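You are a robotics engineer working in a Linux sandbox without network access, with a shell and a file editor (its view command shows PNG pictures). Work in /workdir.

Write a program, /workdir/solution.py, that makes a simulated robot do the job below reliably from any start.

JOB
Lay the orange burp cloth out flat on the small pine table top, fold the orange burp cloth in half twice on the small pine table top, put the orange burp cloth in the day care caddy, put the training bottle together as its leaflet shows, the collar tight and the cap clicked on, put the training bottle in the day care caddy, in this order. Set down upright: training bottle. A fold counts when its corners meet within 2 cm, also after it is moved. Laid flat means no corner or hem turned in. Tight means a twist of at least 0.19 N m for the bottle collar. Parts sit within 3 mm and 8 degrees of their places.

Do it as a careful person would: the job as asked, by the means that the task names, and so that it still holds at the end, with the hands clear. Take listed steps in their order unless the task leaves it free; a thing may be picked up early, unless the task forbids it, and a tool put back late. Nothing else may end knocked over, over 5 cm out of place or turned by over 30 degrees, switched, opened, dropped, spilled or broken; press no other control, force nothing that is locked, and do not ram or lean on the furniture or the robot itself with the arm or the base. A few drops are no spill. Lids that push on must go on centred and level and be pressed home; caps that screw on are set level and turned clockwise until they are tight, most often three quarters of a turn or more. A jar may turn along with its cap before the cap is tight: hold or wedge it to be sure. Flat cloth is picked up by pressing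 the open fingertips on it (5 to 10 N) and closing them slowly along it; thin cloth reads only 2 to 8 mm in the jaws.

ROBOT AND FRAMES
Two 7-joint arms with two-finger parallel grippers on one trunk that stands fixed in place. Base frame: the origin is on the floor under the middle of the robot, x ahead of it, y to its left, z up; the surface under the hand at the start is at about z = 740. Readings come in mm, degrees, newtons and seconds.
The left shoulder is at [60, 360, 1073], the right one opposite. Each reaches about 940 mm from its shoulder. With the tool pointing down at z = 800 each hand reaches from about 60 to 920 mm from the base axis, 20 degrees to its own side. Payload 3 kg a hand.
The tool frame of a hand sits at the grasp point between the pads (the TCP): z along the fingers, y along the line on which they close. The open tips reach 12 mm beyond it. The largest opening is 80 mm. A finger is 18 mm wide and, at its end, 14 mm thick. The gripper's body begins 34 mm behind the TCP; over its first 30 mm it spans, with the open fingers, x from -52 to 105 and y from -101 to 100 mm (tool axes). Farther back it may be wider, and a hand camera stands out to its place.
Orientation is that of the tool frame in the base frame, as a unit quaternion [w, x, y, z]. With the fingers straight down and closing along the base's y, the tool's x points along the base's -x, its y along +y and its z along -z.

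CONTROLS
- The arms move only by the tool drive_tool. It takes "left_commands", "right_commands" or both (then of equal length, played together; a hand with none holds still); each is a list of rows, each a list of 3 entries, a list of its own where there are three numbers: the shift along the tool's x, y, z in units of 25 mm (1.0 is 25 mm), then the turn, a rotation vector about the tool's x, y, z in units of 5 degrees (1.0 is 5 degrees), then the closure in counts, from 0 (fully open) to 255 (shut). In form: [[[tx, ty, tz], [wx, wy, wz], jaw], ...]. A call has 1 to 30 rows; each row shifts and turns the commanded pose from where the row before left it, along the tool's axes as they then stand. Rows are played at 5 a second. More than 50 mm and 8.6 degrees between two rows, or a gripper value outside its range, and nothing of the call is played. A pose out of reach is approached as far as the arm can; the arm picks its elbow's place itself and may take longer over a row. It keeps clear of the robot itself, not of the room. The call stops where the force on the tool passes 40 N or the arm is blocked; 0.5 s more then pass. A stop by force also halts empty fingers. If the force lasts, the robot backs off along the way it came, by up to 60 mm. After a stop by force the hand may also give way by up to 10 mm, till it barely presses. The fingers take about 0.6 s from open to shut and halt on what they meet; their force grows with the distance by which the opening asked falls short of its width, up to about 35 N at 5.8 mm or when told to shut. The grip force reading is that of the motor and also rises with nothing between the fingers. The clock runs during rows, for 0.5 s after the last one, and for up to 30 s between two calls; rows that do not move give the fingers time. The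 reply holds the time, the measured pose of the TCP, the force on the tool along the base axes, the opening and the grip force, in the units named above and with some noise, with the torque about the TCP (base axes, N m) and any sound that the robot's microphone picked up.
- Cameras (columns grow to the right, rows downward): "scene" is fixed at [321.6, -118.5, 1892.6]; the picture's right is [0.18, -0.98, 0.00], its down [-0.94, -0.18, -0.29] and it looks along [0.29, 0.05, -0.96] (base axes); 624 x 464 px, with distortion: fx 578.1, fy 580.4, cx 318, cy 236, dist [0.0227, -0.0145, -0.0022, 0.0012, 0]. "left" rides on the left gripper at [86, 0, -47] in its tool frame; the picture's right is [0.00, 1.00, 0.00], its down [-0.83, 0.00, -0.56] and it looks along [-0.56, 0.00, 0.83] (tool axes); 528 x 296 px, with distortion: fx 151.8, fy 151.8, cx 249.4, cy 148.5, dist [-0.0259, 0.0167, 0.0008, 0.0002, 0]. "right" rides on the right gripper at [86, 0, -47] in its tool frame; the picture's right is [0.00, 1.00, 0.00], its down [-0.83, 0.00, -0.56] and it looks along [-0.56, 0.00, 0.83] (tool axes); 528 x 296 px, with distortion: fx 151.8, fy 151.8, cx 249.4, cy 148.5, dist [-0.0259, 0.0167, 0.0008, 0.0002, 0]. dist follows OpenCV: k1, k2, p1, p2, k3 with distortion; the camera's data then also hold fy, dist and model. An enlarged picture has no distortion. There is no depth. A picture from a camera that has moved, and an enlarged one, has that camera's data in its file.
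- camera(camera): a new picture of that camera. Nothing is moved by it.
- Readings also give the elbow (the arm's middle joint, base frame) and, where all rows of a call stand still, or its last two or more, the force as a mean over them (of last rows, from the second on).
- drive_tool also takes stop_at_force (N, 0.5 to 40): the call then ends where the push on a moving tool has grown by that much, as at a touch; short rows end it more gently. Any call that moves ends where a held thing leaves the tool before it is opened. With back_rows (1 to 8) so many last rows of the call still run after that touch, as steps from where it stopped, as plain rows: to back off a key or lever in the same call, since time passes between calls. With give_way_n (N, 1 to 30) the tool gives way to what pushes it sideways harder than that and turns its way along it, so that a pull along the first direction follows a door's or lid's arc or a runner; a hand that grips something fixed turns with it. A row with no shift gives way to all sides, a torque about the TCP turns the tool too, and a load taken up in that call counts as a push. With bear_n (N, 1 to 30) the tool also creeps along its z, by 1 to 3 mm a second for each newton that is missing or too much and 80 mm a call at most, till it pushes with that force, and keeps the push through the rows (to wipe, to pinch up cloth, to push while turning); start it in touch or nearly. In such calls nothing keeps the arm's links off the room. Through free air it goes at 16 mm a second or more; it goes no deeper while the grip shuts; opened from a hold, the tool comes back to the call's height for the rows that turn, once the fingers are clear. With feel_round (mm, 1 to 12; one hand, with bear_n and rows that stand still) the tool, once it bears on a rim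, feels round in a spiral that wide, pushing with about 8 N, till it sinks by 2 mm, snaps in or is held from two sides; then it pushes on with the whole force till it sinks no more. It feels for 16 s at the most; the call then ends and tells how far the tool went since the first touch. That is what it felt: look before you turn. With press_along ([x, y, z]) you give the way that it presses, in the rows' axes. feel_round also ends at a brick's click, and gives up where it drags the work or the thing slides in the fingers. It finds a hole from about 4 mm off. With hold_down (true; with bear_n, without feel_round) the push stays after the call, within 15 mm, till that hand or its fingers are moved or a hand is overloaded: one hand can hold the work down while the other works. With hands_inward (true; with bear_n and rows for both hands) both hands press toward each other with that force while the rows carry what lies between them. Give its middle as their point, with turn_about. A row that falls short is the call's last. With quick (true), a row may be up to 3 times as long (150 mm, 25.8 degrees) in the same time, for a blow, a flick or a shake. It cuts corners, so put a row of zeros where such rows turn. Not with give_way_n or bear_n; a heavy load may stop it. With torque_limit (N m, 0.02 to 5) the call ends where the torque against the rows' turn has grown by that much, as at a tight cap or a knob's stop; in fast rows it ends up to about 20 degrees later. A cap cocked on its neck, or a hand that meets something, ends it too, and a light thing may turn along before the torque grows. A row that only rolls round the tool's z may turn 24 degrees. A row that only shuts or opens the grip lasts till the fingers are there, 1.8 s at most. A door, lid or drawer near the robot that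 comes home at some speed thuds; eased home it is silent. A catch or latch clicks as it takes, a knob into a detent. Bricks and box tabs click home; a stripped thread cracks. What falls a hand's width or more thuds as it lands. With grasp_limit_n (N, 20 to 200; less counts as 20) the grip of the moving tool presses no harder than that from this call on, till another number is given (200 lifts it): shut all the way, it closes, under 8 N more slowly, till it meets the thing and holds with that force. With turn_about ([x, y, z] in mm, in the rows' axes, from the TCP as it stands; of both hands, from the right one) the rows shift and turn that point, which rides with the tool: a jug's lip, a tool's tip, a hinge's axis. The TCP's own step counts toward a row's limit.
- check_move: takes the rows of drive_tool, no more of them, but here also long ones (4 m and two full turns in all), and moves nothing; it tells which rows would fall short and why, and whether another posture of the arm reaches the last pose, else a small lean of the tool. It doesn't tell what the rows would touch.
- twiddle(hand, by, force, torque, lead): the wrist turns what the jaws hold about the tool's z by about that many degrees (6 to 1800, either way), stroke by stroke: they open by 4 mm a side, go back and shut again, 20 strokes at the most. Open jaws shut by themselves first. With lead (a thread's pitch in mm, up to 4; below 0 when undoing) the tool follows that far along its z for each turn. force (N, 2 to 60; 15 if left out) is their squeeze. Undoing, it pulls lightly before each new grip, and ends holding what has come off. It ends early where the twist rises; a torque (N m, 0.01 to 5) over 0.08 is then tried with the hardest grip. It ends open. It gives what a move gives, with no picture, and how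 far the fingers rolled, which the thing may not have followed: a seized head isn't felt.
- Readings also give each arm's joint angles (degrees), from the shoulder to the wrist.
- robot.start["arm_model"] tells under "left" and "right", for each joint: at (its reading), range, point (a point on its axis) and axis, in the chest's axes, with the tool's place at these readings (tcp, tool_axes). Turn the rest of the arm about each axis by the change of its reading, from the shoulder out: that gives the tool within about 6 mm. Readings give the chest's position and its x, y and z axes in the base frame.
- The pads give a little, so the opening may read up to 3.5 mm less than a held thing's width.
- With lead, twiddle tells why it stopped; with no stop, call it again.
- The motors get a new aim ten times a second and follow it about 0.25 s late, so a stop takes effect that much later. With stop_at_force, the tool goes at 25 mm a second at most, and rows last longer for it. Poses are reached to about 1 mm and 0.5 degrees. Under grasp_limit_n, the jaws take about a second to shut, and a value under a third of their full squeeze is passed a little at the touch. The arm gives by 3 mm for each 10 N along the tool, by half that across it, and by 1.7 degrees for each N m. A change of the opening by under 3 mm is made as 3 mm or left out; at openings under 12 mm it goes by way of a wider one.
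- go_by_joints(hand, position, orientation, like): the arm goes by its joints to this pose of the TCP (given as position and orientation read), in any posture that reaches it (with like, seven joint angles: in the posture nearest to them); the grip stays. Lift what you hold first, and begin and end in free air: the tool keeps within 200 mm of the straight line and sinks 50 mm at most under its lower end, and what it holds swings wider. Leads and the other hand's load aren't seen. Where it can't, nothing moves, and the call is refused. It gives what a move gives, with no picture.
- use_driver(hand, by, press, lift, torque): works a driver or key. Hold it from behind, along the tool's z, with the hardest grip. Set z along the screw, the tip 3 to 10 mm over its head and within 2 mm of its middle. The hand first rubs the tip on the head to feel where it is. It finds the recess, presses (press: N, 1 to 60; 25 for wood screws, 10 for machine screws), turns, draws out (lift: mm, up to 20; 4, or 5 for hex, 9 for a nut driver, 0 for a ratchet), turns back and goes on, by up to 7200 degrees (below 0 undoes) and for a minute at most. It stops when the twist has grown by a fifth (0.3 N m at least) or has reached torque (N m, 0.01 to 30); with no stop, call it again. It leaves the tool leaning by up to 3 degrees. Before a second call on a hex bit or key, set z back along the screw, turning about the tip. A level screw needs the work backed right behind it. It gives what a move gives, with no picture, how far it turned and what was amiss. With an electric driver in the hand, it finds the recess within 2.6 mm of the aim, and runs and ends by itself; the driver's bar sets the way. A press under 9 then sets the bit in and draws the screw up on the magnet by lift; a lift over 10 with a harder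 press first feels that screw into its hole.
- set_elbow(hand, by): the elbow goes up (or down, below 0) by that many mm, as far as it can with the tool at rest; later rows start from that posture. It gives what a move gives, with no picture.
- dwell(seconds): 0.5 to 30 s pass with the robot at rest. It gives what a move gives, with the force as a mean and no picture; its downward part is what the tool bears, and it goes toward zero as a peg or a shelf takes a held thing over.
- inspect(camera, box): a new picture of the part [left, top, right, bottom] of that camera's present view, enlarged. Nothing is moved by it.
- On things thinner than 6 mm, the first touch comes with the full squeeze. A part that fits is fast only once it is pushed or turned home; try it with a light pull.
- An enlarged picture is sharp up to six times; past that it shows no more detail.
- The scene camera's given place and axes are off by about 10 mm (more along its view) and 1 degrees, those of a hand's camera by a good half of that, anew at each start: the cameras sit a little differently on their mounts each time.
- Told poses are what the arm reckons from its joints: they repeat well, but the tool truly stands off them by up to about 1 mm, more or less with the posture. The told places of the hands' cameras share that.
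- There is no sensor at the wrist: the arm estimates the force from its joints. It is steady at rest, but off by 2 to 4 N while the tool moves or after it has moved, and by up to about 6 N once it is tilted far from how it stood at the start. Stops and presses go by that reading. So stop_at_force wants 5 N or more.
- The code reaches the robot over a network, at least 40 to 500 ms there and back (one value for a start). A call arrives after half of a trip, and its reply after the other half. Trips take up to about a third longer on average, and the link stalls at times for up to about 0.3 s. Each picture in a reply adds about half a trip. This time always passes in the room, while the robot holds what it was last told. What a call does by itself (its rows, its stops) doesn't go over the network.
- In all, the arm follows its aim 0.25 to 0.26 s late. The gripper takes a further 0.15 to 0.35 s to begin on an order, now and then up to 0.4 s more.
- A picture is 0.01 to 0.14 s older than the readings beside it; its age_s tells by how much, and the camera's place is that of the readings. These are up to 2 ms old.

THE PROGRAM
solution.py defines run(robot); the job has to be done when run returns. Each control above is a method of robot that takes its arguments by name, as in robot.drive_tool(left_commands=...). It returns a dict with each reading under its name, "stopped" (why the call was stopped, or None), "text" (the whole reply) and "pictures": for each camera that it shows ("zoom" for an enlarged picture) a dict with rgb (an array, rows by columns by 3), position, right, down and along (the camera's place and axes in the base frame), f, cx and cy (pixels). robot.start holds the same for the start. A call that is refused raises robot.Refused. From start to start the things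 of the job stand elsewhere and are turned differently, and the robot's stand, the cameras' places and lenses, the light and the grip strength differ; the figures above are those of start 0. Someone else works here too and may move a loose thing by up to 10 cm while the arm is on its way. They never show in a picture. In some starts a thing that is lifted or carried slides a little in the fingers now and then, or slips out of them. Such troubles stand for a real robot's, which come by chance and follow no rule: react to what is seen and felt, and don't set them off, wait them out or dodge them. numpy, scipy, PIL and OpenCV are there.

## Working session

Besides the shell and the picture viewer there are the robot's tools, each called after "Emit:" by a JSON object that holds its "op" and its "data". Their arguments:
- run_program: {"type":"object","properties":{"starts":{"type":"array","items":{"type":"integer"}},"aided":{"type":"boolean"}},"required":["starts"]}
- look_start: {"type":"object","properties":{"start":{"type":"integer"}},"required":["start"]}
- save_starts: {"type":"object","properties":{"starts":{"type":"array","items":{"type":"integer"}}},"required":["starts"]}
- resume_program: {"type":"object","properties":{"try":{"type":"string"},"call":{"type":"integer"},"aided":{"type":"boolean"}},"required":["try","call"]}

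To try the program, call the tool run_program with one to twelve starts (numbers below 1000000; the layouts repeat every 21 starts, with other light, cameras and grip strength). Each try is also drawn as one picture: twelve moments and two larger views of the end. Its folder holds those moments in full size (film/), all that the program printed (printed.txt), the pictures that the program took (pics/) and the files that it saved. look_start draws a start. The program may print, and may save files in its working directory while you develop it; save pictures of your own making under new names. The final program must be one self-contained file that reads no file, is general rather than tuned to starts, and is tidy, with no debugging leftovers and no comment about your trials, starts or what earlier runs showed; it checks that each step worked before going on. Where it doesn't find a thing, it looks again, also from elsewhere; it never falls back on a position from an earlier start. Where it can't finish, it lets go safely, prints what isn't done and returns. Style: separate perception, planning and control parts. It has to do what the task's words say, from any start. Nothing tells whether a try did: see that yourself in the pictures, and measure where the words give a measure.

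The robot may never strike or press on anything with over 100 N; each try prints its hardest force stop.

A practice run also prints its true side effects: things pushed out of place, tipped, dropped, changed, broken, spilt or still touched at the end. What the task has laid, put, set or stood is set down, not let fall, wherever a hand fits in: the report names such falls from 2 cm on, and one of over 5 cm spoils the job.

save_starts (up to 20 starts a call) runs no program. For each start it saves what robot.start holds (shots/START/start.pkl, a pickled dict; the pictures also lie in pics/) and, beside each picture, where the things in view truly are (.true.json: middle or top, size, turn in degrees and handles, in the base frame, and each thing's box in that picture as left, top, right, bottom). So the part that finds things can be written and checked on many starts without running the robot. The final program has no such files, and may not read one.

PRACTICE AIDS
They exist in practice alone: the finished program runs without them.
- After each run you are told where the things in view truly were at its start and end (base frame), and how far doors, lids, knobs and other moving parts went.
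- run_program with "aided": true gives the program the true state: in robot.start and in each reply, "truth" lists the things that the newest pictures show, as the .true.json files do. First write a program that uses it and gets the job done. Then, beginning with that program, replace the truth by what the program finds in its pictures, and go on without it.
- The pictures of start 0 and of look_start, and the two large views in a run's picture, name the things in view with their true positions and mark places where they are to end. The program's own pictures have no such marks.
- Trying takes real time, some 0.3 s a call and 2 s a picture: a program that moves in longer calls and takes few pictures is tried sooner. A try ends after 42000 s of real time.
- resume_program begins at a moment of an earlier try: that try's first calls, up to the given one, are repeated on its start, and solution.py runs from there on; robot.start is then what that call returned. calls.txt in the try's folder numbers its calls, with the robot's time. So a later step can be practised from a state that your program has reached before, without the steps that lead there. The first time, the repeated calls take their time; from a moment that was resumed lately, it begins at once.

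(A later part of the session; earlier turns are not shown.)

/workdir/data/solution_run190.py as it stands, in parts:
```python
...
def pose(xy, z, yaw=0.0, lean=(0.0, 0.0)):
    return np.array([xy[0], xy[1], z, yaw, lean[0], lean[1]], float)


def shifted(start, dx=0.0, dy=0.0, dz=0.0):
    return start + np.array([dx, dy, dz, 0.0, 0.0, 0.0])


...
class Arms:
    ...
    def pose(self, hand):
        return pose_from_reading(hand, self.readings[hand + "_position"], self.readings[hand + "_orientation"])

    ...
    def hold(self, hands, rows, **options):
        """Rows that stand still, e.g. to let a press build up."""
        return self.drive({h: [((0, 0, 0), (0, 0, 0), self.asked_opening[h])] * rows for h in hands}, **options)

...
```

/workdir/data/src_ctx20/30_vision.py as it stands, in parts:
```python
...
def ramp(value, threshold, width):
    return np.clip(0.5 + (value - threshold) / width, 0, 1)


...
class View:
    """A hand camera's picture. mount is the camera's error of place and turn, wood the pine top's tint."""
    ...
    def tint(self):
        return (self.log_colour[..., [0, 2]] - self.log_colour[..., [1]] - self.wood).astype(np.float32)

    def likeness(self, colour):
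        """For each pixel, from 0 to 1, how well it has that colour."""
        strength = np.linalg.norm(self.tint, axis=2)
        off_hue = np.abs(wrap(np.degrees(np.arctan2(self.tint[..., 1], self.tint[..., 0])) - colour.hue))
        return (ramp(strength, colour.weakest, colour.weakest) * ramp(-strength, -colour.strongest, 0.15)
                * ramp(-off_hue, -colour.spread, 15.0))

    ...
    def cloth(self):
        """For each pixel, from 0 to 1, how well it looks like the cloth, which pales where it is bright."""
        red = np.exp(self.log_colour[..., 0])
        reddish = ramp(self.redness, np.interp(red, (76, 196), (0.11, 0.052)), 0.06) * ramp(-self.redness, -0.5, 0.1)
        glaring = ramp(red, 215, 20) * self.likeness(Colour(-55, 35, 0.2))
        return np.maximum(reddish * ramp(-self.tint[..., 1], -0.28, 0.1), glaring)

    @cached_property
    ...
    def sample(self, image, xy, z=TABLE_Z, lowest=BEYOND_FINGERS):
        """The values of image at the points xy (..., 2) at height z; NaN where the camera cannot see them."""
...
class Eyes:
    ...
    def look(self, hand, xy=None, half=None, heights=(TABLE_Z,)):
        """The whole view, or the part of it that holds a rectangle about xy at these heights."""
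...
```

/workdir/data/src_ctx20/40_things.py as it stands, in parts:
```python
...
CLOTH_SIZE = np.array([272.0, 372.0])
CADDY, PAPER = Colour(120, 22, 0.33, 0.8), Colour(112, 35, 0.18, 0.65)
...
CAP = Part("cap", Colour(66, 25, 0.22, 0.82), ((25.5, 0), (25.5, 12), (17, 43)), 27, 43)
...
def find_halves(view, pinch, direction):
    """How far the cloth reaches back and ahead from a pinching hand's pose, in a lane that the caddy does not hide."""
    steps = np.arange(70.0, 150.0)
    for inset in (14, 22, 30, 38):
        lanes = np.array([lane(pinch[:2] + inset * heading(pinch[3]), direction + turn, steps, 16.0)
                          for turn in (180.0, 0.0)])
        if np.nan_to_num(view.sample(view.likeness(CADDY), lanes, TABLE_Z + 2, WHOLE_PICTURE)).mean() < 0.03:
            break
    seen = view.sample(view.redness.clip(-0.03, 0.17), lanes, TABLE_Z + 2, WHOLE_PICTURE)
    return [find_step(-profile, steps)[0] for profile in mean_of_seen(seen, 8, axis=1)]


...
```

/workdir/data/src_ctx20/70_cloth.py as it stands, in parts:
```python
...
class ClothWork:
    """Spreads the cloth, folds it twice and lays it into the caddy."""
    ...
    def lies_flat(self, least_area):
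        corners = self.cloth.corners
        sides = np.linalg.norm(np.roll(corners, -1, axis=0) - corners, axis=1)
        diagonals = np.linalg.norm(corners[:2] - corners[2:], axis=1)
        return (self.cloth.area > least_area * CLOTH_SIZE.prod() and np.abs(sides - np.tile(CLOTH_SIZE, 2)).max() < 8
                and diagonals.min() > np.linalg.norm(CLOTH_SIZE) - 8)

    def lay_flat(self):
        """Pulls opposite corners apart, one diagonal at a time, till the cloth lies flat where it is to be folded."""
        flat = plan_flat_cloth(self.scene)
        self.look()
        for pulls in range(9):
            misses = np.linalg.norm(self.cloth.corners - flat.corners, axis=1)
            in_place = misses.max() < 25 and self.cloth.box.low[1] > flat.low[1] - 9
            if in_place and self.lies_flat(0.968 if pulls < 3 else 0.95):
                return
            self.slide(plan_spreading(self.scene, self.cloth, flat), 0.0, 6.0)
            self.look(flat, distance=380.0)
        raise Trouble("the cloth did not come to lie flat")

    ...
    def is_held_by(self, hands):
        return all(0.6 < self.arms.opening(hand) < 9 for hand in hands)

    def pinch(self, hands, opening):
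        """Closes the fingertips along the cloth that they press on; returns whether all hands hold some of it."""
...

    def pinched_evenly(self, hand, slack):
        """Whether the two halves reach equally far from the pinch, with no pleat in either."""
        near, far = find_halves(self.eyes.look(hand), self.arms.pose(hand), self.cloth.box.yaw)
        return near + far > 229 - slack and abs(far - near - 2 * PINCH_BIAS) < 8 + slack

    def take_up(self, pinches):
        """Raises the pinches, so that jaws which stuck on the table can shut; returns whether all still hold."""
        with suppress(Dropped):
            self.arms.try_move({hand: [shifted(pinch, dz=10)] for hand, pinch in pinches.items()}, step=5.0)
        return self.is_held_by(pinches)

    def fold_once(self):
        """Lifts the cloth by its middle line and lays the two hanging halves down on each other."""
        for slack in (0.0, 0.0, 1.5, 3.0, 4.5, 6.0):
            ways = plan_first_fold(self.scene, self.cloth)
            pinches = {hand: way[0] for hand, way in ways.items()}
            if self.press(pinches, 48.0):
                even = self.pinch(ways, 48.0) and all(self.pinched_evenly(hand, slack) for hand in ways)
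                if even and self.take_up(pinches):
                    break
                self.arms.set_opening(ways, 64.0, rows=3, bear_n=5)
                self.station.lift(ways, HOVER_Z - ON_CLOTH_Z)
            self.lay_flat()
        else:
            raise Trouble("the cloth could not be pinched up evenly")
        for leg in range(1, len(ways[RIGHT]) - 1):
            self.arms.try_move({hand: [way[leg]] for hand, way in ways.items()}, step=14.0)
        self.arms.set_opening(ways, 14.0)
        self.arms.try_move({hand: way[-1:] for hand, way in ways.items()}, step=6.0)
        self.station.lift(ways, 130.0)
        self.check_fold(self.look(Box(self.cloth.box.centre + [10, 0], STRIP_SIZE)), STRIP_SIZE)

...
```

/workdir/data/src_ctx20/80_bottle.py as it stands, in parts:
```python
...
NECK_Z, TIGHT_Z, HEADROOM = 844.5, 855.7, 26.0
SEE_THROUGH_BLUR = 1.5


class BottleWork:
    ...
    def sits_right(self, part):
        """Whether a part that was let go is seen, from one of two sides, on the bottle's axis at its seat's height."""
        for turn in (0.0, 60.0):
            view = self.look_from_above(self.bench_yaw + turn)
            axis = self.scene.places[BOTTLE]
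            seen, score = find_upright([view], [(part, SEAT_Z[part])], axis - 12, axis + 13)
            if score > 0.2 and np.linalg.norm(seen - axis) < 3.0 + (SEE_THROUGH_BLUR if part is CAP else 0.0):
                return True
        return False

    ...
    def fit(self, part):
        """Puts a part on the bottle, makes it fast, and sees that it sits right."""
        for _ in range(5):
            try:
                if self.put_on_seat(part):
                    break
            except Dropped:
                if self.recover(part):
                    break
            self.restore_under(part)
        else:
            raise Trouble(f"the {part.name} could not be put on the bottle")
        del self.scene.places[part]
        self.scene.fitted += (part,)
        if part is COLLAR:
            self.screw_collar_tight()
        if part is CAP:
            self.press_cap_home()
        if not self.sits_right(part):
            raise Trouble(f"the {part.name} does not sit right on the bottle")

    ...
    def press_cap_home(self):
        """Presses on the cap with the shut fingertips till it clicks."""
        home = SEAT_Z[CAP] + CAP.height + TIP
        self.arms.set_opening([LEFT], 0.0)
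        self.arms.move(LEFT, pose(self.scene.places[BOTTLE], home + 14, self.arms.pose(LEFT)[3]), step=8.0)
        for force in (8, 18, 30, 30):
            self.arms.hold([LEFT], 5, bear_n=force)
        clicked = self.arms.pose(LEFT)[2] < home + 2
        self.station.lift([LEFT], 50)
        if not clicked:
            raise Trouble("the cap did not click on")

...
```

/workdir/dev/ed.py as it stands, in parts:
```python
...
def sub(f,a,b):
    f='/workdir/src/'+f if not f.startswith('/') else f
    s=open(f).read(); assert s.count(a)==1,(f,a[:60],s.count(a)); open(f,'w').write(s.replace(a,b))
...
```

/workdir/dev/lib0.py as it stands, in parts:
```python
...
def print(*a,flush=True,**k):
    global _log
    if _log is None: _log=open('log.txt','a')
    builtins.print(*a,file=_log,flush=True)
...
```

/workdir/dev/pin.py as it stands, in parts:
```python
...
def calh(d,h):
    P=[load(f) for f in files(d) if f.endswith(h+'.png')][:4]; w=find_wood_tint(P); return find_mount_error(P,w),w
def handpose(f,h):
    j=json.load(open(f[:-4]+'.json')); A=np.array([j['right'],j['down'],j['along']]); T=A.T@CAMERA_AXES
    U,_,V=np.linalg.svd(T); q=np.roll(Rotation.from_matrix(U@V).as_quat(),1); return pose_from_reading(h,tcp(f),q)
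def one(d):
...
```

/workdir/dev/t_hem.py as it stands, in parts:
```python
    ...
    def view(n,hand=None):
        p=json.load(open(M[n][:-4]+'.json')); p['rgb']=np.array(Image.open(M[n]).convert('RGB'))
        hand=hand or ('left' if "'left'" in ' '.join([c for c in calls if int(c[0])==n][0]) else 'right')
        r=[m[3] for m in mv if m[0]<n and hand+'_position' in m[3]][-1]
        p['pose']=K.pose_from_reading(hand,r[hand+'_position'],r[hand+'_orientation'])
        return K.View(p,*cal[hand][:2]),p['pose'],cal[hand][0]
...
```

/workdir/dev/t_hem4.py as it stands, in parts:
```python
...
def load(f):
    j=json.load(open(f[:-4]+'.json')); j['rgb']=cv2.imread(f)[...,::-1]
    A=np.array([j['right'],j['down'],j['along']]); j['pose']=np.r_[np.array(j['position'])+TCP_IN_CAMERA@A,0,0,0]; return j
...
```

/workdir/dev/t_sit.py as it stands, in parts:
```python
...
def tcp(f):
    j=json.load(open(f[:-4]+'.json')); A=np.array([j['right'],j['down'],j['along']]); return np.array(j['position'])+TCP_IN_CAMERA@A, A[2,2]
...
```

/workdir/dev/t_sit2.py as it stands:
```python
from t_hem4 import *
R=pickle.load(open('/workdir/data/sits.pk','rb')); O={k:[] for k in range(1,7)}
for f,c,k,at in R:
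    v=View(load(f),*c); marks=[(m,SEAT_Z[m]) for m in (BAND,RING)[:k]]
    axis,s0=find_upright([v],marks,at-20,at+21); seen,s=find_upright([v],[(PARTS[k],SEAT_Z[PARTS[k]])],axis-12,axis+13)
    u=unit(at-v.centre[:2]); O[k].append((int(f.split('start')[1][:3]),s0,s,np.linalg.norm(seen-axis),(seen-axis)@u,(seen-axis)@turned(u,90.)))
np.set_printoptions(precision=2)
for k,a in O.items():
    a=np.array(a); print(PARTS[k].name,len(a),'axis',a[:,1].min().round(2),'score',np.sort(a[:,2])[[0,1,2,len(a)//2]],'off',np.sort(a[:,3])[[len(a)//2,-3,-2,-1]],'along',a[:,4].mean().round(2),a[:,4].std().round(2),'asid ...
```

View /workdir/view/a.png

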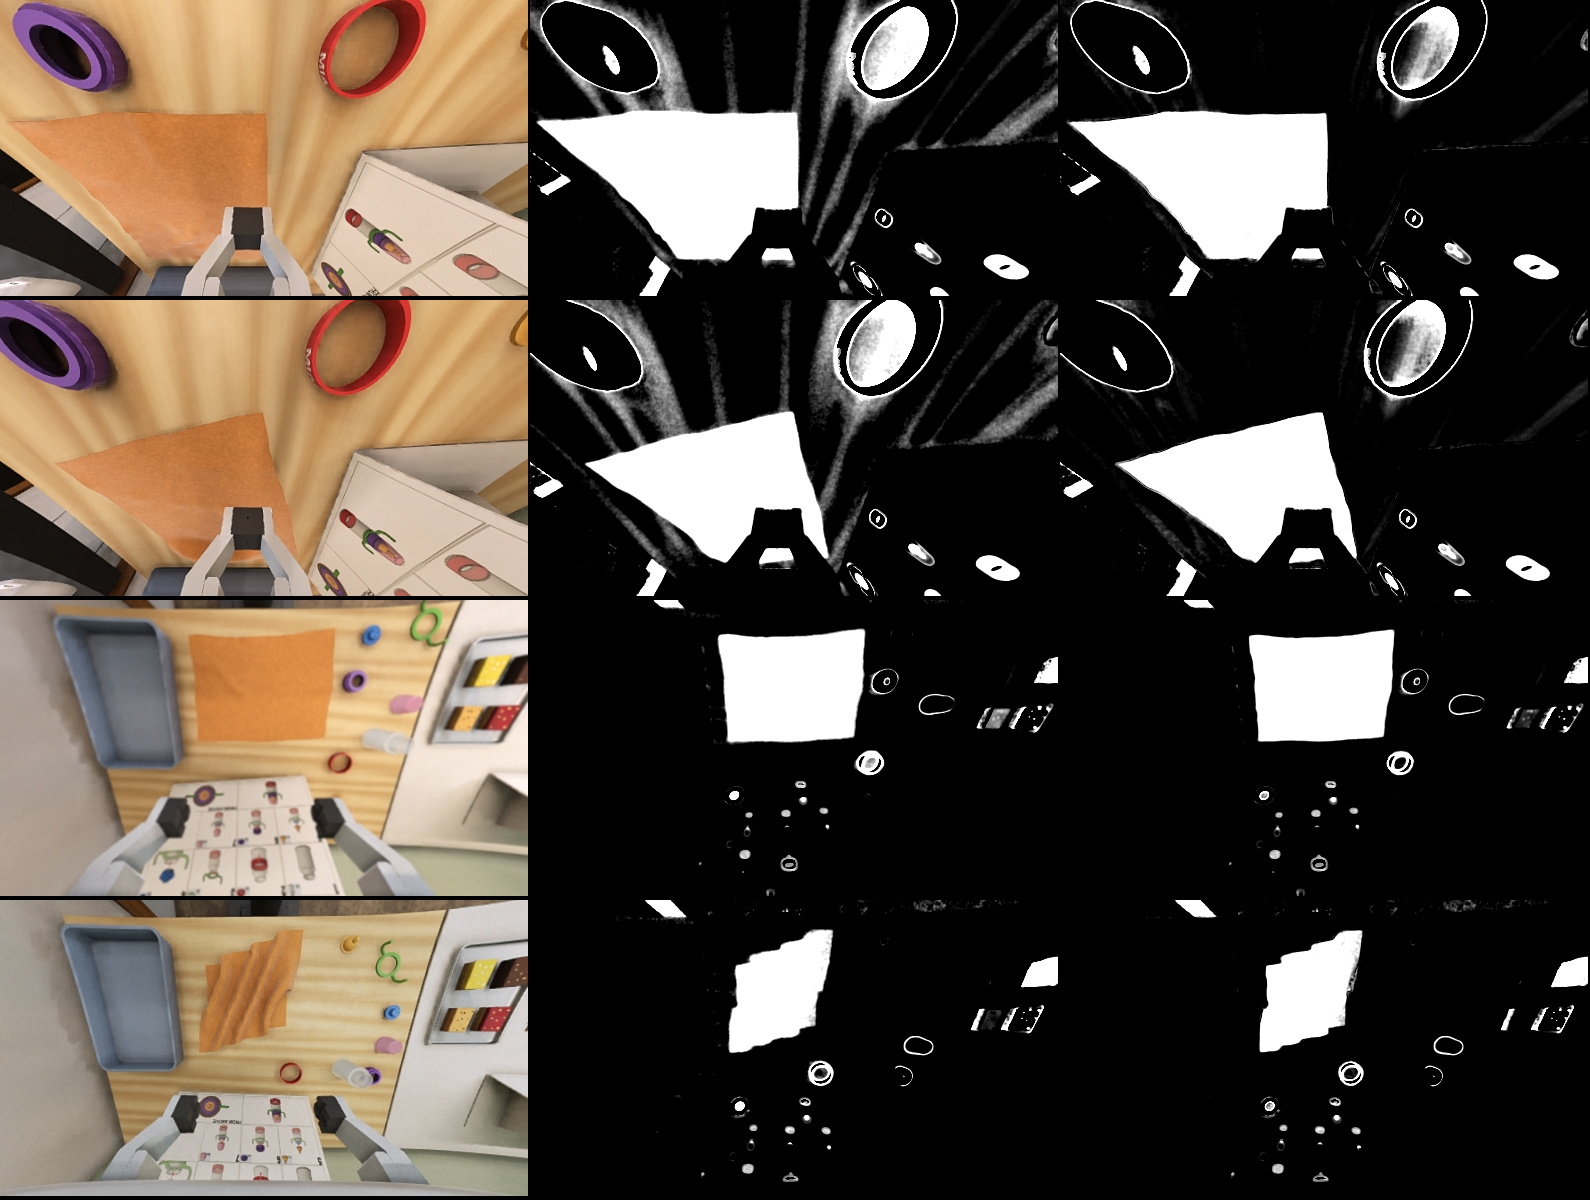

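```bash
cd /workdir; for f in $(grep -l "press_cap_home" runs/*/calls.log | tail -60); do grep -B3 "press_cap_home" $f | head -1 | cut -c1-130; done | tail -62; grep -n "def lane" -A8 src/40_things.py; grep -n "def find_step" -A12 src/*.py
```

```text
613 1048.6 drive_tool {'bear_n': 30} l[5] [468.5, -10.9, 899.0] F[-2.4, 3.9, 30.1] Tz0.01 w0.0 g2.5 E[228, 304, 1348] ["left joint
562 808.8 drive_tool {'bear_n': 30} l[5] [512.9, -3.3, 898.7] F[-3.7, 1.2, 29.9] Tz0.0 w0.0 g0.4 E[240, 296, 1338] ["left joints a
504 892.0 drive_tool {'bear_n': 30} l[5] [472.4, -3.0, 899.0] F[-2.3, 4.7, 29.8] Tz0.04 w0.0 g2.0 E[244, 327, 1340] ["left joints 
562 925.0 drive_tool {'bear_n': 30} l[5] [461.1, 2.0, 899.2] F[-3.5, -0.8, 30.0] Tz0.23 w0.7 g0.1 E[205, 295, 1358] ["left joints 
538 869.9 drive_tool {'bear_n': 30} l[5] [463.9, 2.5, 899.1] F[-1.8, 2.9, 29.2] Tz0.02 w0.0 g0.0 E[207, 295, 1357] ["left joints a
519 854.7 drive_tool {'bear_n': 30} l[5] [468.7, -5.5, 898.8] F[-2.1, 3.7, 29.3] Tz-0.02 w0.0 g3.2 E[208, 287, 1355] ["left joints
490 742.3 drive_tool {'bear_n': 30} l[5] [461.3, -0.2, 899.1] F[-1.4, 0.4, 26.9] Tz0.08 w0.0 g26.6 E[217, 306, 1354] ["left joints
519 844.3 drive_tool {'bear_n': 30} l[5] [508.0, -5.0, 898.6] F[-2.0, 4.3, 31.0] Tz0.06 w0.0 g5.8 E[251, 310, 1333] ["left joints 
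567 894.6 drive_tool {'bear_n': 30} l[5] [555.0, -1.4, 898.7] F[-3.2, 3.5, 29.9] Tz0.25 w0.0 g1.3 E[246, 272, 1327] ["left joints 
657 1003.4 drive_tool {'bear_n': 30} l[5] [463.9, 37.4, 898.7] F[-1.6, 2.7, 31.3] Tz-0.11 w0.0 g0.0 E[236, 361, 1348] ["left joint
693 1073.7 drive_tool {'bear_n': 30} l[5] [504.9, -5.3, 898.1] F[-4.0, 2.0, 29.9] Tz-0.03 w0.0 g19.7 E[219, 273, 1345] ["left join
683 961.2 drive_tool {'bear_n': 30} l[5] [465.5, -4.5, 898.6] F[-3.1, -0.7, 29.4] Tz-0.12 w0.0 g20.5 E[254, 342, 1335] ["left join
468 765.2 drive_tool {'bear_n': 30} l[5] [465.1, -6.1, 898.8] F[-3.0, 0.7, 28.4] Tz-0.06 w0.8 g0.1 E[221, 304, 1350] ["left joints
501 839.9 drive_tool {'bear_n': 30} l[5] [459.4, -2.1, 898.6] F[-2.0, 5.0, 30.0] Tz0.21 w0.0 g2.6 E[200, 287, 1359] ["left joints 
524 893.1 drive_tool {'bear_n': 30} l[5] [567.3, 0.3, 898.8] F[-1.5, 3.5, 30.5] Tz-0.03 w0.0 g8.7 E[273, 302, 1314] ["left joints 
540 845.8 drive_tool {'bear_n': 30} l[5] [513.4, -4.9, 898.6] F[-3.6, 1.2, 30.0] Tz0.02 w0.8 g0.2 E[227, 277, 1341] ["left joints 
578 994.0 drive_tool {'bear_n': 30} l[5] [464.5, 3.5, 898.8] F[-0.4, 0.6, 29.3] Tz-0.15 w0.0 g32.0 E[215, 305, 1354] ["left joints
308 953.3 drive_tool {'bear_n': 30} l[5] [541.9, -0.5, 898.8] F[-3.4, 3.1, 29.7] Tz-0.06 w0.0 g0.3 E[239, 273, 1332] ["left joints
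458 1241.0 drive_tool {'bear_n': 30} l[5] [538.7, -2.8, 898.7] F[-2.1, 3.5, 29.9] Tz0.22 w0.0 g7.3 E[236, 271, 1333] ["left joints
581 875.5 drive_tool {'bear_n': 30} l[5] [540.3, -2.2, 898.9] F[-2.1, 2.2, 29.7] Tz0.16 w0.0 g20.0 E[262, 304, 1324] ["left joints
640 1033.9 drive_tool {'bear_n': 30} l[5] [542.0, 5.2, 898.5] F[-0.3, 4.3, 31.5] Tz-0.09 w0.0 g0.0 E[260, 308, 1325] ["left joints
583 926.1 drive_tool {'bear_n': 30} l[5] [537.2, 3.1, 899.4] F[-1.8, 2.1, 31.2] Tz0.1 w0.0 g0.1 E[244, 286, 1333] ["left joints al
564 878.9 drive_tool {'bear_n': 30} l[5] [539.5, -1.5, 899.2] F[-3.5, 2.2, 30.0] Tz-0.14 w0.0 g6.0 E[246, 285, 1331] ["left joints
542 836.6 drive_tool {'bear_n': 30} l[5] [543.3, -7.0, 899.0] F[-3.8, 2.4, 30.9] Tz-0.03 w0.0 g34.8 E[253, 287, 1326] ["left joint
601 934.2 drive_tool {'bear_n': 30} l[5] [461.0, -2.9, 898.9] F[-2.8, 2.0, 29.9] Tz0.19 w0.0 g0.1 E[248, 338, 1338] ["left joints 
504 882.4 drive_tool {'bear_n': 30} l[5] [537.6, -7.2, 898.7] F[-3.9, 3.3, 31.0] Tz-0.02 w0.0 g7.4 E[256, 297, 1325] ["left joints
498 934.4 drive_tool {'bear_n': 30} l[5] [487.8, -3.6, 899.0] F[-2.0, 4.1, 30.2] Tz0.14 w0.4 g0.1 E[248, 322, 1337] ["left joints 
499 752.3 drive_tool {'bear_n': 30} l[5] [540.7, -3.8, 899.0] F[-3.1, 1.0, 29.8] Tz0.13 w0.0 g0.0 E[258, 299, 1325] ["left joints 
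477 716.3 drive_tool {'bear_n': 30} l[5] [463.1, -3.5, 898.3] F[-2.3, 0.5, 30.1] Tz0.0 w0.0 g0.0 E[245, 333, 1340] ["left joints a
523 875.6 drive_tool {'bear_n': 30} l[5] [542.8, 3.2, 898.5] F[-0.8, 3.3, 30.7] Tz-0.1 w0.0 g2.8 E[262, 307, 1324] ["left joints a
717 1115.5 drive_tool {'bear_n': 30} l[5] [540.7, 7.1, 899.8] F[-3.4, 1.2, 29.3] Tz-0.02 w1.0 g0.0 E[238, 279, 1335] ["left joints
518 955.4 drive_tool {'bear_n': 30} l[5] [538.8, -1.0, 898.7] F[-0.3, 3.1, 31.1] Tz-0.1 w0.0 g25.4 E[256, 299, 1326] ["left joints
494 839.6 drive_tool {'bear_n': 30} l[5] [591.5, -7.7, 899.1] F[-4.7, 1.4, 30.0] Tz-0.05 w0.0 g0.1 E[285, 293, 1300] ["left joints
478 740.6 drive_tool {'bear_n': 30} l[5] [539.9, -2.5, 898.9] F[-4.9, 4.0, 32.0] Tz0.16 w0.0 g19.5 E[249, 288, 1329] ["left joints
497 747.0 drive_tool {'bear_n': 30} l[5] [594.6, -1.6, 898.6] F[-3.6, 3.5, 29.5] Tz0.16 w0.0 g5.1 E[282, 292, 1301] ["left joints 
538 862.3 drive_tool {'bear_n': 30} l[5] [597.3, 0.7, 898.7] F[-2.7, 4.2, 29.7] Tz0.13 w0.0 g8.3 E[268, 269, 1308] ["left joints a
599 1060.3 drive_tool {'bear_n': 30} l[5] [540.3, -4.8, 899.0] F[-4.5, 3.8, 28.0] Tz-0.13 w0.0 g1.2 E[269, 314, 1319] ["left joint
510 779.0 drive_tool {'bear_n': 30} l[5] [588.2, -0.5, 899.1] F[-1.7, 4.1, 30.5] Tz0.13 w0.0 g33.5 E[264, 270, 1311] ["left joints
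503 905.5 drive_tool {'bear_n': 30} l[5] [543.9, -0.6, 899.2] F[-3.0, 3.5, 30.0] Tz0.15 w0.0 g4.2 E[251, 289, 1328] ["left joints 
543 822.1 drive_tool {'bear_n': 30} l[5] [545.9, -0.3, 899.0] F[-3.6, 4.9, 29.6] Tz0.18 w0.4 g0.1 E[250, 287, 1328] ["left joints 
654 1360.6 drive_tool {'bear_n': 30} l[5] [588.1, 25.9, 899.0] F[-4.2, 2.8, 30.4] Tz0.13 w0.0 g0.1 E[277, 312, 1311] ["left joints
540 796.5 drive_tool {'bear_n': 30} l[5] [599.0, 1.0, 899.0] F[-3.4, 2.4, 31.2] Tz-0.02 w0.0 g22.5 E[282, 290, 1302] ["left joints
669 1149.4 drive_tool {'bear_n': 30} l[5] [458.8, -2.2, 898.6] F[-3.3, 1.9, 31.0] Tz-0.04 w0.0 g0.1 E[216, 306, 1354] ["left joint
524 811.6 drive_tool {'bear_n': 30} l[5] [465.1, -3.2, 898.6] F[-1.1, 3.4, 28.2] Tz0.08 w0.0 g0.1 E[209, 292, 1354] ["left joints 
526 852.4 drive_tool {'bear_n': 30} l[5] [538.0, 0.3, 899.4] F[-3.7, 2.6, 29.7] Tz0.12 w0.6 g0.0 E[260, 306, 1326] ["left joints a
644 1197.6 drive_tool {'bear_n': 30} l[5] [535.8, 27.2, 898.9] F[-4.4, 1.3, 31.7] Tz-0.07 w1.1 g0.7 E[251, 318, 1335] ["left joint
477 759.8 drive_tool {'bear_n': 30} l[5] [596.2, 0.8, 899.3] F[-3.1, 5.3, 29.5] Tz-0.06 w0.0 g0.1 E[284, 295, 1301] ["left joints 
484 739.2 drive_tool {'bear_n': 30} l[5] [541.7, -0.4, 898.9] F[-5.0, 3.3, 28.6] Tz-0.09 w0.0 g1.6 E[248, 286, 1329] ["left joints
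514 837.8 drive_tool {'bear_n': 30} l[5] [540.8, 9.9, 898.9] F[-2.1, 1.9, 28.6] Tz0.1 w0.0 g0.0 E[247, 294, 1333] ["left joints al
577 895.2 drive_tool {'bear_n': 30} l[5] [467.2, -3.2, 898.9] F[-3.5, 1.8, 30.3] Tz0.16 w0.0 g30.4 E[250, 338, 1337] ["left joints
502 775.4 drive_tool {'bear_n': 30} l[5] [539.8, -5.4, 898.6] F[-3.8, 3.2, 31.1] Tz-0.2 w0.0 g9.7 E[241, 275, 1330] ["left joints 
478 750.8 drive_tool {'bear_n': 30} l[5] [494.1, -1.4, 898.6] F[-0.7, 0.6, 30.5] Tz0.06 w0.0 g1.3 E[252, 325, 1335] ["left joints 
484 796.3 drive_tool {'bear_n': 30} l[5] [546.8, -0.5, 899.0] F[-4.0, 2.8, 30.1] Tz0.0 w0.0 g24.0 E[252, 290, 1327] ["left joints 
531 1066.1 drive_tool {'bear_n': 30} l[5] [599.0, -6.1, 899.2] F[-2.5, 3.1, 30.2] Tz0.05 w0.0 g0.6 E[282, 284, 1300] ["left joints
672 1064.0 drive_tool {'bear_n': 30} l[5] [540.0, -1.6, 898.6] F[-3.3, 1.9, 30.2] Tz-0.14 w0.0 g27.7 E[269, 314, 1320] ["left join
496 847.3 drive_tool {'bear_n': 30} l[5] [589.3, 6.5, 898.8] F[-4.9, 4.1, 30.7] Tz0.05 w0.0 g8.0 E[268, 281, 1310] ["left joints a
477 787.7 drive_tool {'bear_n': 30} l[5] [474.2, -6.3, 898.7] F[-1.2, 4.8, 29.1] Tz-0.03 w0.0 g0.1 E[255, 337, 1334] ["left joints
541 930.1 drive_tool {'bear_n': 30} l[5] [548.2, -2.4, 898.7] F[-4.8, 2.1, 30.3] Tz0.1 w0.0 g32.9 E[261, 298, 1321] ["left joints 
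638 941.4 drive_tool {'bear_n': 30} l[5] [458.5, -3.2, 899.2] F[-4.5, 4.5, 31.2] Tz0.0 w0.0 g0.8 E[239, 330, 1344] ["left joints a
107 941.5 drive_tool {'bear_n': 30} l[5] [607.0, -5.9, 899.5] F[-2.2, 1.1, 29.6] Tz0.15 w0.2 g0.0 E[267, 256, 1303] ["left joints 
327:def lane(start, direction, steps, width):
328-    """Points in lines side by side that run from start in a direction, (lines, steps, 2)."""
329-    return start + turned(np.stack(np.meshgrid(steps, np.arange(-width / 2, width / 2, 0.5)), -1), direction)
330-
331-
332-def find_hem(view, start, direction, width):
333-    """How far the cloth reaches from start in a direction, as a mean over a lane of that width."""
334-    steps = np.arange(0.0, 150.0, 0.5)
335-    seen = np.nan_to_num(view.sample(view.orange, lane(start, direction, steps, width), TABLE_Z + 2, WHOLE_PICTURE))
src/40_things.py:91:def find_step(profile, positions):
src/40_things.py-92-    """Where a profile rises most steeply, and by how much."""
src/40_things.py-93-    rise = np.nan_to_num(np.convolve(profile, [1, 1, 1, 0, -1, -1, -1], "same") / 3)
src/40_things.py-94-    rise[:3] = rise[-3:] = 0
src/40_things.py-95-    peak = rise.argmax()
src/40_things.py-96-    weights = np.maximum(rise - 0.5 * rise[peak], 0) * (np.abs(np.arange(len(rise)) - peak) < 4)
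src/40_things.py-97-    return np.sum(weights * positions) / max(weights.sum(), 1e-9), rise[peak]
src/40_things.py-98-
src/40_things.py-99-
src/40_things.py-100-def find_table(views):
src/40_things.py-101-    """The pine top, from its front edge and its left edge."""
src/40_things.py-102-    grid = Grid((120, -520), (1000, 620), 2.0)
src/40_things.py-103-    wood = top_view(views, [view.wooden for view in views], grid)
```

```bash
cd /workdir/dev; cat > e_tmp.py <<'E'
from ed import *
sub('30_vision.py','''        return np.maximum(reddish * ramp(-self.tint[..., 1], -0.28, 0.1), glaring)
''','''        grain = (1 - self.orange) * ramp(-self.tint[..., 1], 0.0, 0.06) * ramp(-self.redness, -0.11, 0.04)
        return np.maximum(reddish * ramp(-self.tint[..., 1], -0.28, 0.1), glaring) * (1 - grain)
''')
sub('40_things.py','''    for inset in (14, 22, 30, 38):
''','''    hidden = np.maximum(view.likeness(CADDY), view.rgb.max(2) < 30)
    for inset in range(14, 80, 8):
''')
sub('40_things.py','view.sample(view.likeness(CADDY), lanes,','view.sample(hidden, lanes,')
sub('70_cloth.py','''np.tile(CLOTH_SIZE, 2)).max() < 8
                and diagonals.min() > np.linalg.norm(CLOTH_SIZE) - 8)''','''np.tile(CLOTH_SIZE, 2)).max() < 9
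                and diagonals.min() > np.linalg.norm(CLOTH_SIZE) - 9)''')
sub('70_cloth.py','self.lies_flat(0.968 if pulls < 3 else 0.95)','self.lies_flat(np.interp(pulls, (3, 6), (0.96, 0.943)))')
sub('70_cloth.py','''    def pinched_evenly(self, hand, slack):
        """Whether the two halves reach equally far from the pinch, with no pleat in either."""
        near, far = find_halves(self.eyes.look(hand), self.arms.pose(hand), self.cloth.box.yaw)
        return near + far > 229 - slack and abs(far - near - 2 * PINCH_BIAS) < 8 + slack
''','''    def pinched_evenly(self, hands, slack):
        """Whether the two halves reach equally far from each pinch, with no pleat in either."""
        halves = (find_halves(self.eyes.look(hand), self.arms.pose(hand), self.cloth.box.yaw) for hand in hands)
        return all(near + far > 229 - slack and abs(far - near - 2 * PINCH_BIAS) < 8 + slack for near, far in halves)
''')
sub('70_cloth.py','''    def take_up(self, pinches):
        """Raises the pinches, so that jaws which stuck on the table can shut; returns whether all still hold."""
''','''    def take_up(self, pinches, slack):
        """Raises the pinches so that jaws stuck on the table can shut; returns whether all hold, with no snag."""
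''')
sub('70_cloth.py','''        return self.is_held_by(pinches)
''','''        return self.is_held_by(pinches) and self.pinched_evenly(pinches, slack + 7)
''')
sub('70_cloth.py','''                even = self.pinch(ways, 48.0) and all(self.pinched_evenly(hand, slack) for hand in ways)
                if even and self.take_up(pinches):
''','''                if self.pinch(ways, 48.0) and self.pinched_evenly(ways, slack) and self.take_up(pinches, slack):
''')
sub('80_bottle.py','SEE_THROUGH_BLUR = 1.5\n','')
sub('80_bottle.py',' < 3.0 + (SEE_THROUGH_BLUR if part is CAP else 0.0):',' < 3.0:')
sub('80_bottle.py','''            self.press_cap_home()
        if not self.sits_right(part):''','''            self.press_cap_home()
        elif not self.sits_right(part):''')
sub('80_bottle.py','makes it fast, and sees that it sits right.','makes it fast, and sees or feels that it sits right.')
sub('80_bottle.py','''"""Presses on the cap with the shut fingertips till it clicks."""''','''"""Presses on the cap with the shut fingertips, and feels that its top ends as high as a clicked-on one's."""''')
sub('80_bottle.py','clicked = self.arms.pose(LEFT)[2] < home + 2','clicked = home - 3 < self.arms.pose(LEFT)[2] < home + 2')
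E
python e_tmp.py; cd ..; dev/use.sh final; awk 'length>120' src/*.py; cd dev; cat t_sit.py; cat > /workdir/dev/pin3.py <<'E'
from pin import *
print(one('/workdir/runs/190_start370')); print(one('/workdir/runs/191_start376')); print(one('/workdir/runs/190_start374'))
c=calh('/workdir/runs/191_start376','left')
for f in sorted(glob.glob('/workdir/runs/192_start376/pics/*left.png'))[:4]: print(f,tcp(f),find_halves(View(load(f),*c),handpose(f,'left'),0.))
E
python pin3.py; cat clothonly.py
```

```text
from t_hem4 import *
from multiprocessing import Pool
def tcp(f):
    j=json.load(open(f[:-4]+'.json')); A=np.array([j['right'],j['down'],j['along']]); return np.array(j['position'])+TCP_IN_CAMERA@A, A[2,2]
def one(d):
    F=files(d); P=[load(f) for f in F if f.endswith('left.png')][:4]; w=find_wood_tint(P); c=(find_mount_error(P,w),w)
    T=[(f,*tcp(f)) for f in F if f.endswith('zoom.png')]; T=[t for t in T if abs(t[2]+0.83)<0.02]
    top=lambda k:max([TABLE_Z+BOTTLE.height]+[SEAT_Z[p]+p.height for p in PARTS[1:k+1]])
    last=[t for t in T if abs(t[1][2]-top(6)-70)<2.5]
    if not last: return []
    at=last[-1][1][:2]; out=[]
    for k in range(1,7):
        m=[t for t in T if abs(t[1][2]-top(k)-70)<2.5 and np.linalg.norm(t[1][:2]-at)<25]
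        if m: t=m[0] if k<6 and top(k+1)==top(k) else m[-1]; out.append((t[0],c,k,t[1][:2]))
    return out
if __name__=='__main__':
    R=sum(Pool(2).map(one,sorted(glob.glob('/workdir/runs/17[1-4]_*'))),[]); pickle.dump(R,open('/workdir/data/sits.pk','wb')); print(len(R))
370
   208 area 0.971 sides [-2 -1  0 -3] diag [-6  1] | l sum 234.8 diff -3.6 r sum 0.0 diff -10.0 
   266 area 0.987 sides [-4  1  3 -6] diag [-5  1] | l sum 235.4 diff -3.2 r sum 0.0 diff -10.0 
   344 area 0.991 sides [ 0 -2  1 -6] diag [-6  0] | l sum 233.9 diff 3.6 r sum 230.3 diff 3.3 
   376 area 0.982 sides [-1 -6  4 -7] diag [-8 -1] | l sum 235.1 diff -2.1 r sum 214.9 diff -13.4 
   430 area 0.993 sides [-9  4  3 -5] diag [-3 -1] | l sum 235.9 diff -1.5 r sum 227.5 diff 4.0
376
   180 area 0.956 sides [-2 -2 -4 -9] diag [-8 -5] | l sum 231.0 diff 6.9 r sum 237.3 diff -1.9
374
   169 area 0.968 sides [-2  1 -2 -6] diag [-6 -1] | l sum 238.5 diff -2.5 r sum 231.6 diff 10.9 
   228 area 0.983 sides [-4 -5  0 -4] diag [-6 -4] | l sum 238.3 diff 3.0 r sum 234.7 diff 2.3
/workdir/runs/192_start376/pics/202_left.png [538.8 101.8 753.7] [np.float64(107.12020937285088), np.float64(124.169029702151)]
/workdir/runs/192_start376/pics/203_left.png [538.8 101.8 753.7] [np.float64(107.06162031003966), np.float64(124.09211418224943)]
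/workdir/runs/192_start376/pics/205_left.png [538.2 102.  758.1] [np.float64(88.8493775586154), np.float64(121.52878563908153)]
/workdir/runs/192_start376/pics/207_left.png [538.6 101.9 813.3] [np.float64(143.47608322540222), np.float64(98.98918436799738)]
from whole import *
import whole
def run(robot):
    def stop(*a): raise Trouble('CLOTH OK')
    BottleWork.assemble=stop; whole.run(robot)
```

```bash
cd /workdir/dev; cat > e_tmp.py <<'E'
from ed import *
sub('70_cloth.py','''    def take_up(self, pinches, slack):
        """Raises the pinches so that jaws stuck on the table can shut; returns whether all hold, with no snag."""
''','''    def take_up(self, pinches):
        """Raises the pinches, so that jaws which stuck on the table can shut; returns whether all still hold."""
''')
sub('70_cloth.py',' and self.pinched_evenly(pinches, slack + 7)','')
sub('70_cloth.py','[shifted(pinch, dz=10)]','[shifted(pinch, dz=15)]')
sub('70_cloth.py','self.pinched_evenly(ways, slack) and self.take_up(pinches, slack):','self.take_up(pinches) and self.pinched_evenly(ways, slack):')
sub('70_cloth.py','with no pleat in either','with no pleat or snag in either')
E
python e_tmp.py; cat > pincal.py <<'E'
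from whole import *
import whole,clothonly
def run(robot):
    tu,pe,n=ClothWork.take_up,ClothWork.pinched_evenly,[0]
    def take_up(s,p): pe(s,p,99.); return tu(s,p)
    def evenly(s,h,slack):
        n[0]+=1; r=pe(s,h,slack+14); return r and not (n[0]==1 and int(os.getcwd().split('start')[1][:3])%3==1)
    ClothWork.take_up=take_up; ClothWork.pinched_evenly=evenly; clothonly.run(robot)
E
cd ..; dev/use.sh pincal; sed -i "s#'/workdir/runs/17\[1-4\]_\*'#'/workdir/runs/1[89][601]_start3[5-8]*'#; s/Pool(2)/Pool(4)/" dev/t_sit.py; cd dev; python t_sit.py; python t_sit2.py
```

```text
192
name band 34 axis 0.29 score [0.29 0.29 0.3  0.35] off [0. 0. 0. 0.] along 0.0 0.0 aside 0.0 343: []
handle ring 28 axis 0.39 score [0.53 0.54 0.54 0.56] off [0.25 0.56 0.56 0.75] along -0.02 0.29 aside 0.25 343: []
air vent 28 axis 0.39 score [0.   0.   0.   0.72] off [1.   8.25 8.39 9.74] along -1.56 2.26 aside 1.89 343: []
nipple 34 axis 0.38 score [0.64 0.64 0.66 0.71] off [1.03 1.82 1.9  2.26] along 0.9 0.54 aside 0.44 343: []
collar 34 axis 0.3 score [0.59 0.63 0.64 0.68] off [0.56 1.06 1.12 1.25] along 0.14 0.36 aside 0.4 343: []
cap 34 axis 0.29 score [0.35 0.4  0.42 0.52] off [1.41 2.02 2.24 5.93] along -1.17 0.94 aside 0.67 343: []
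```

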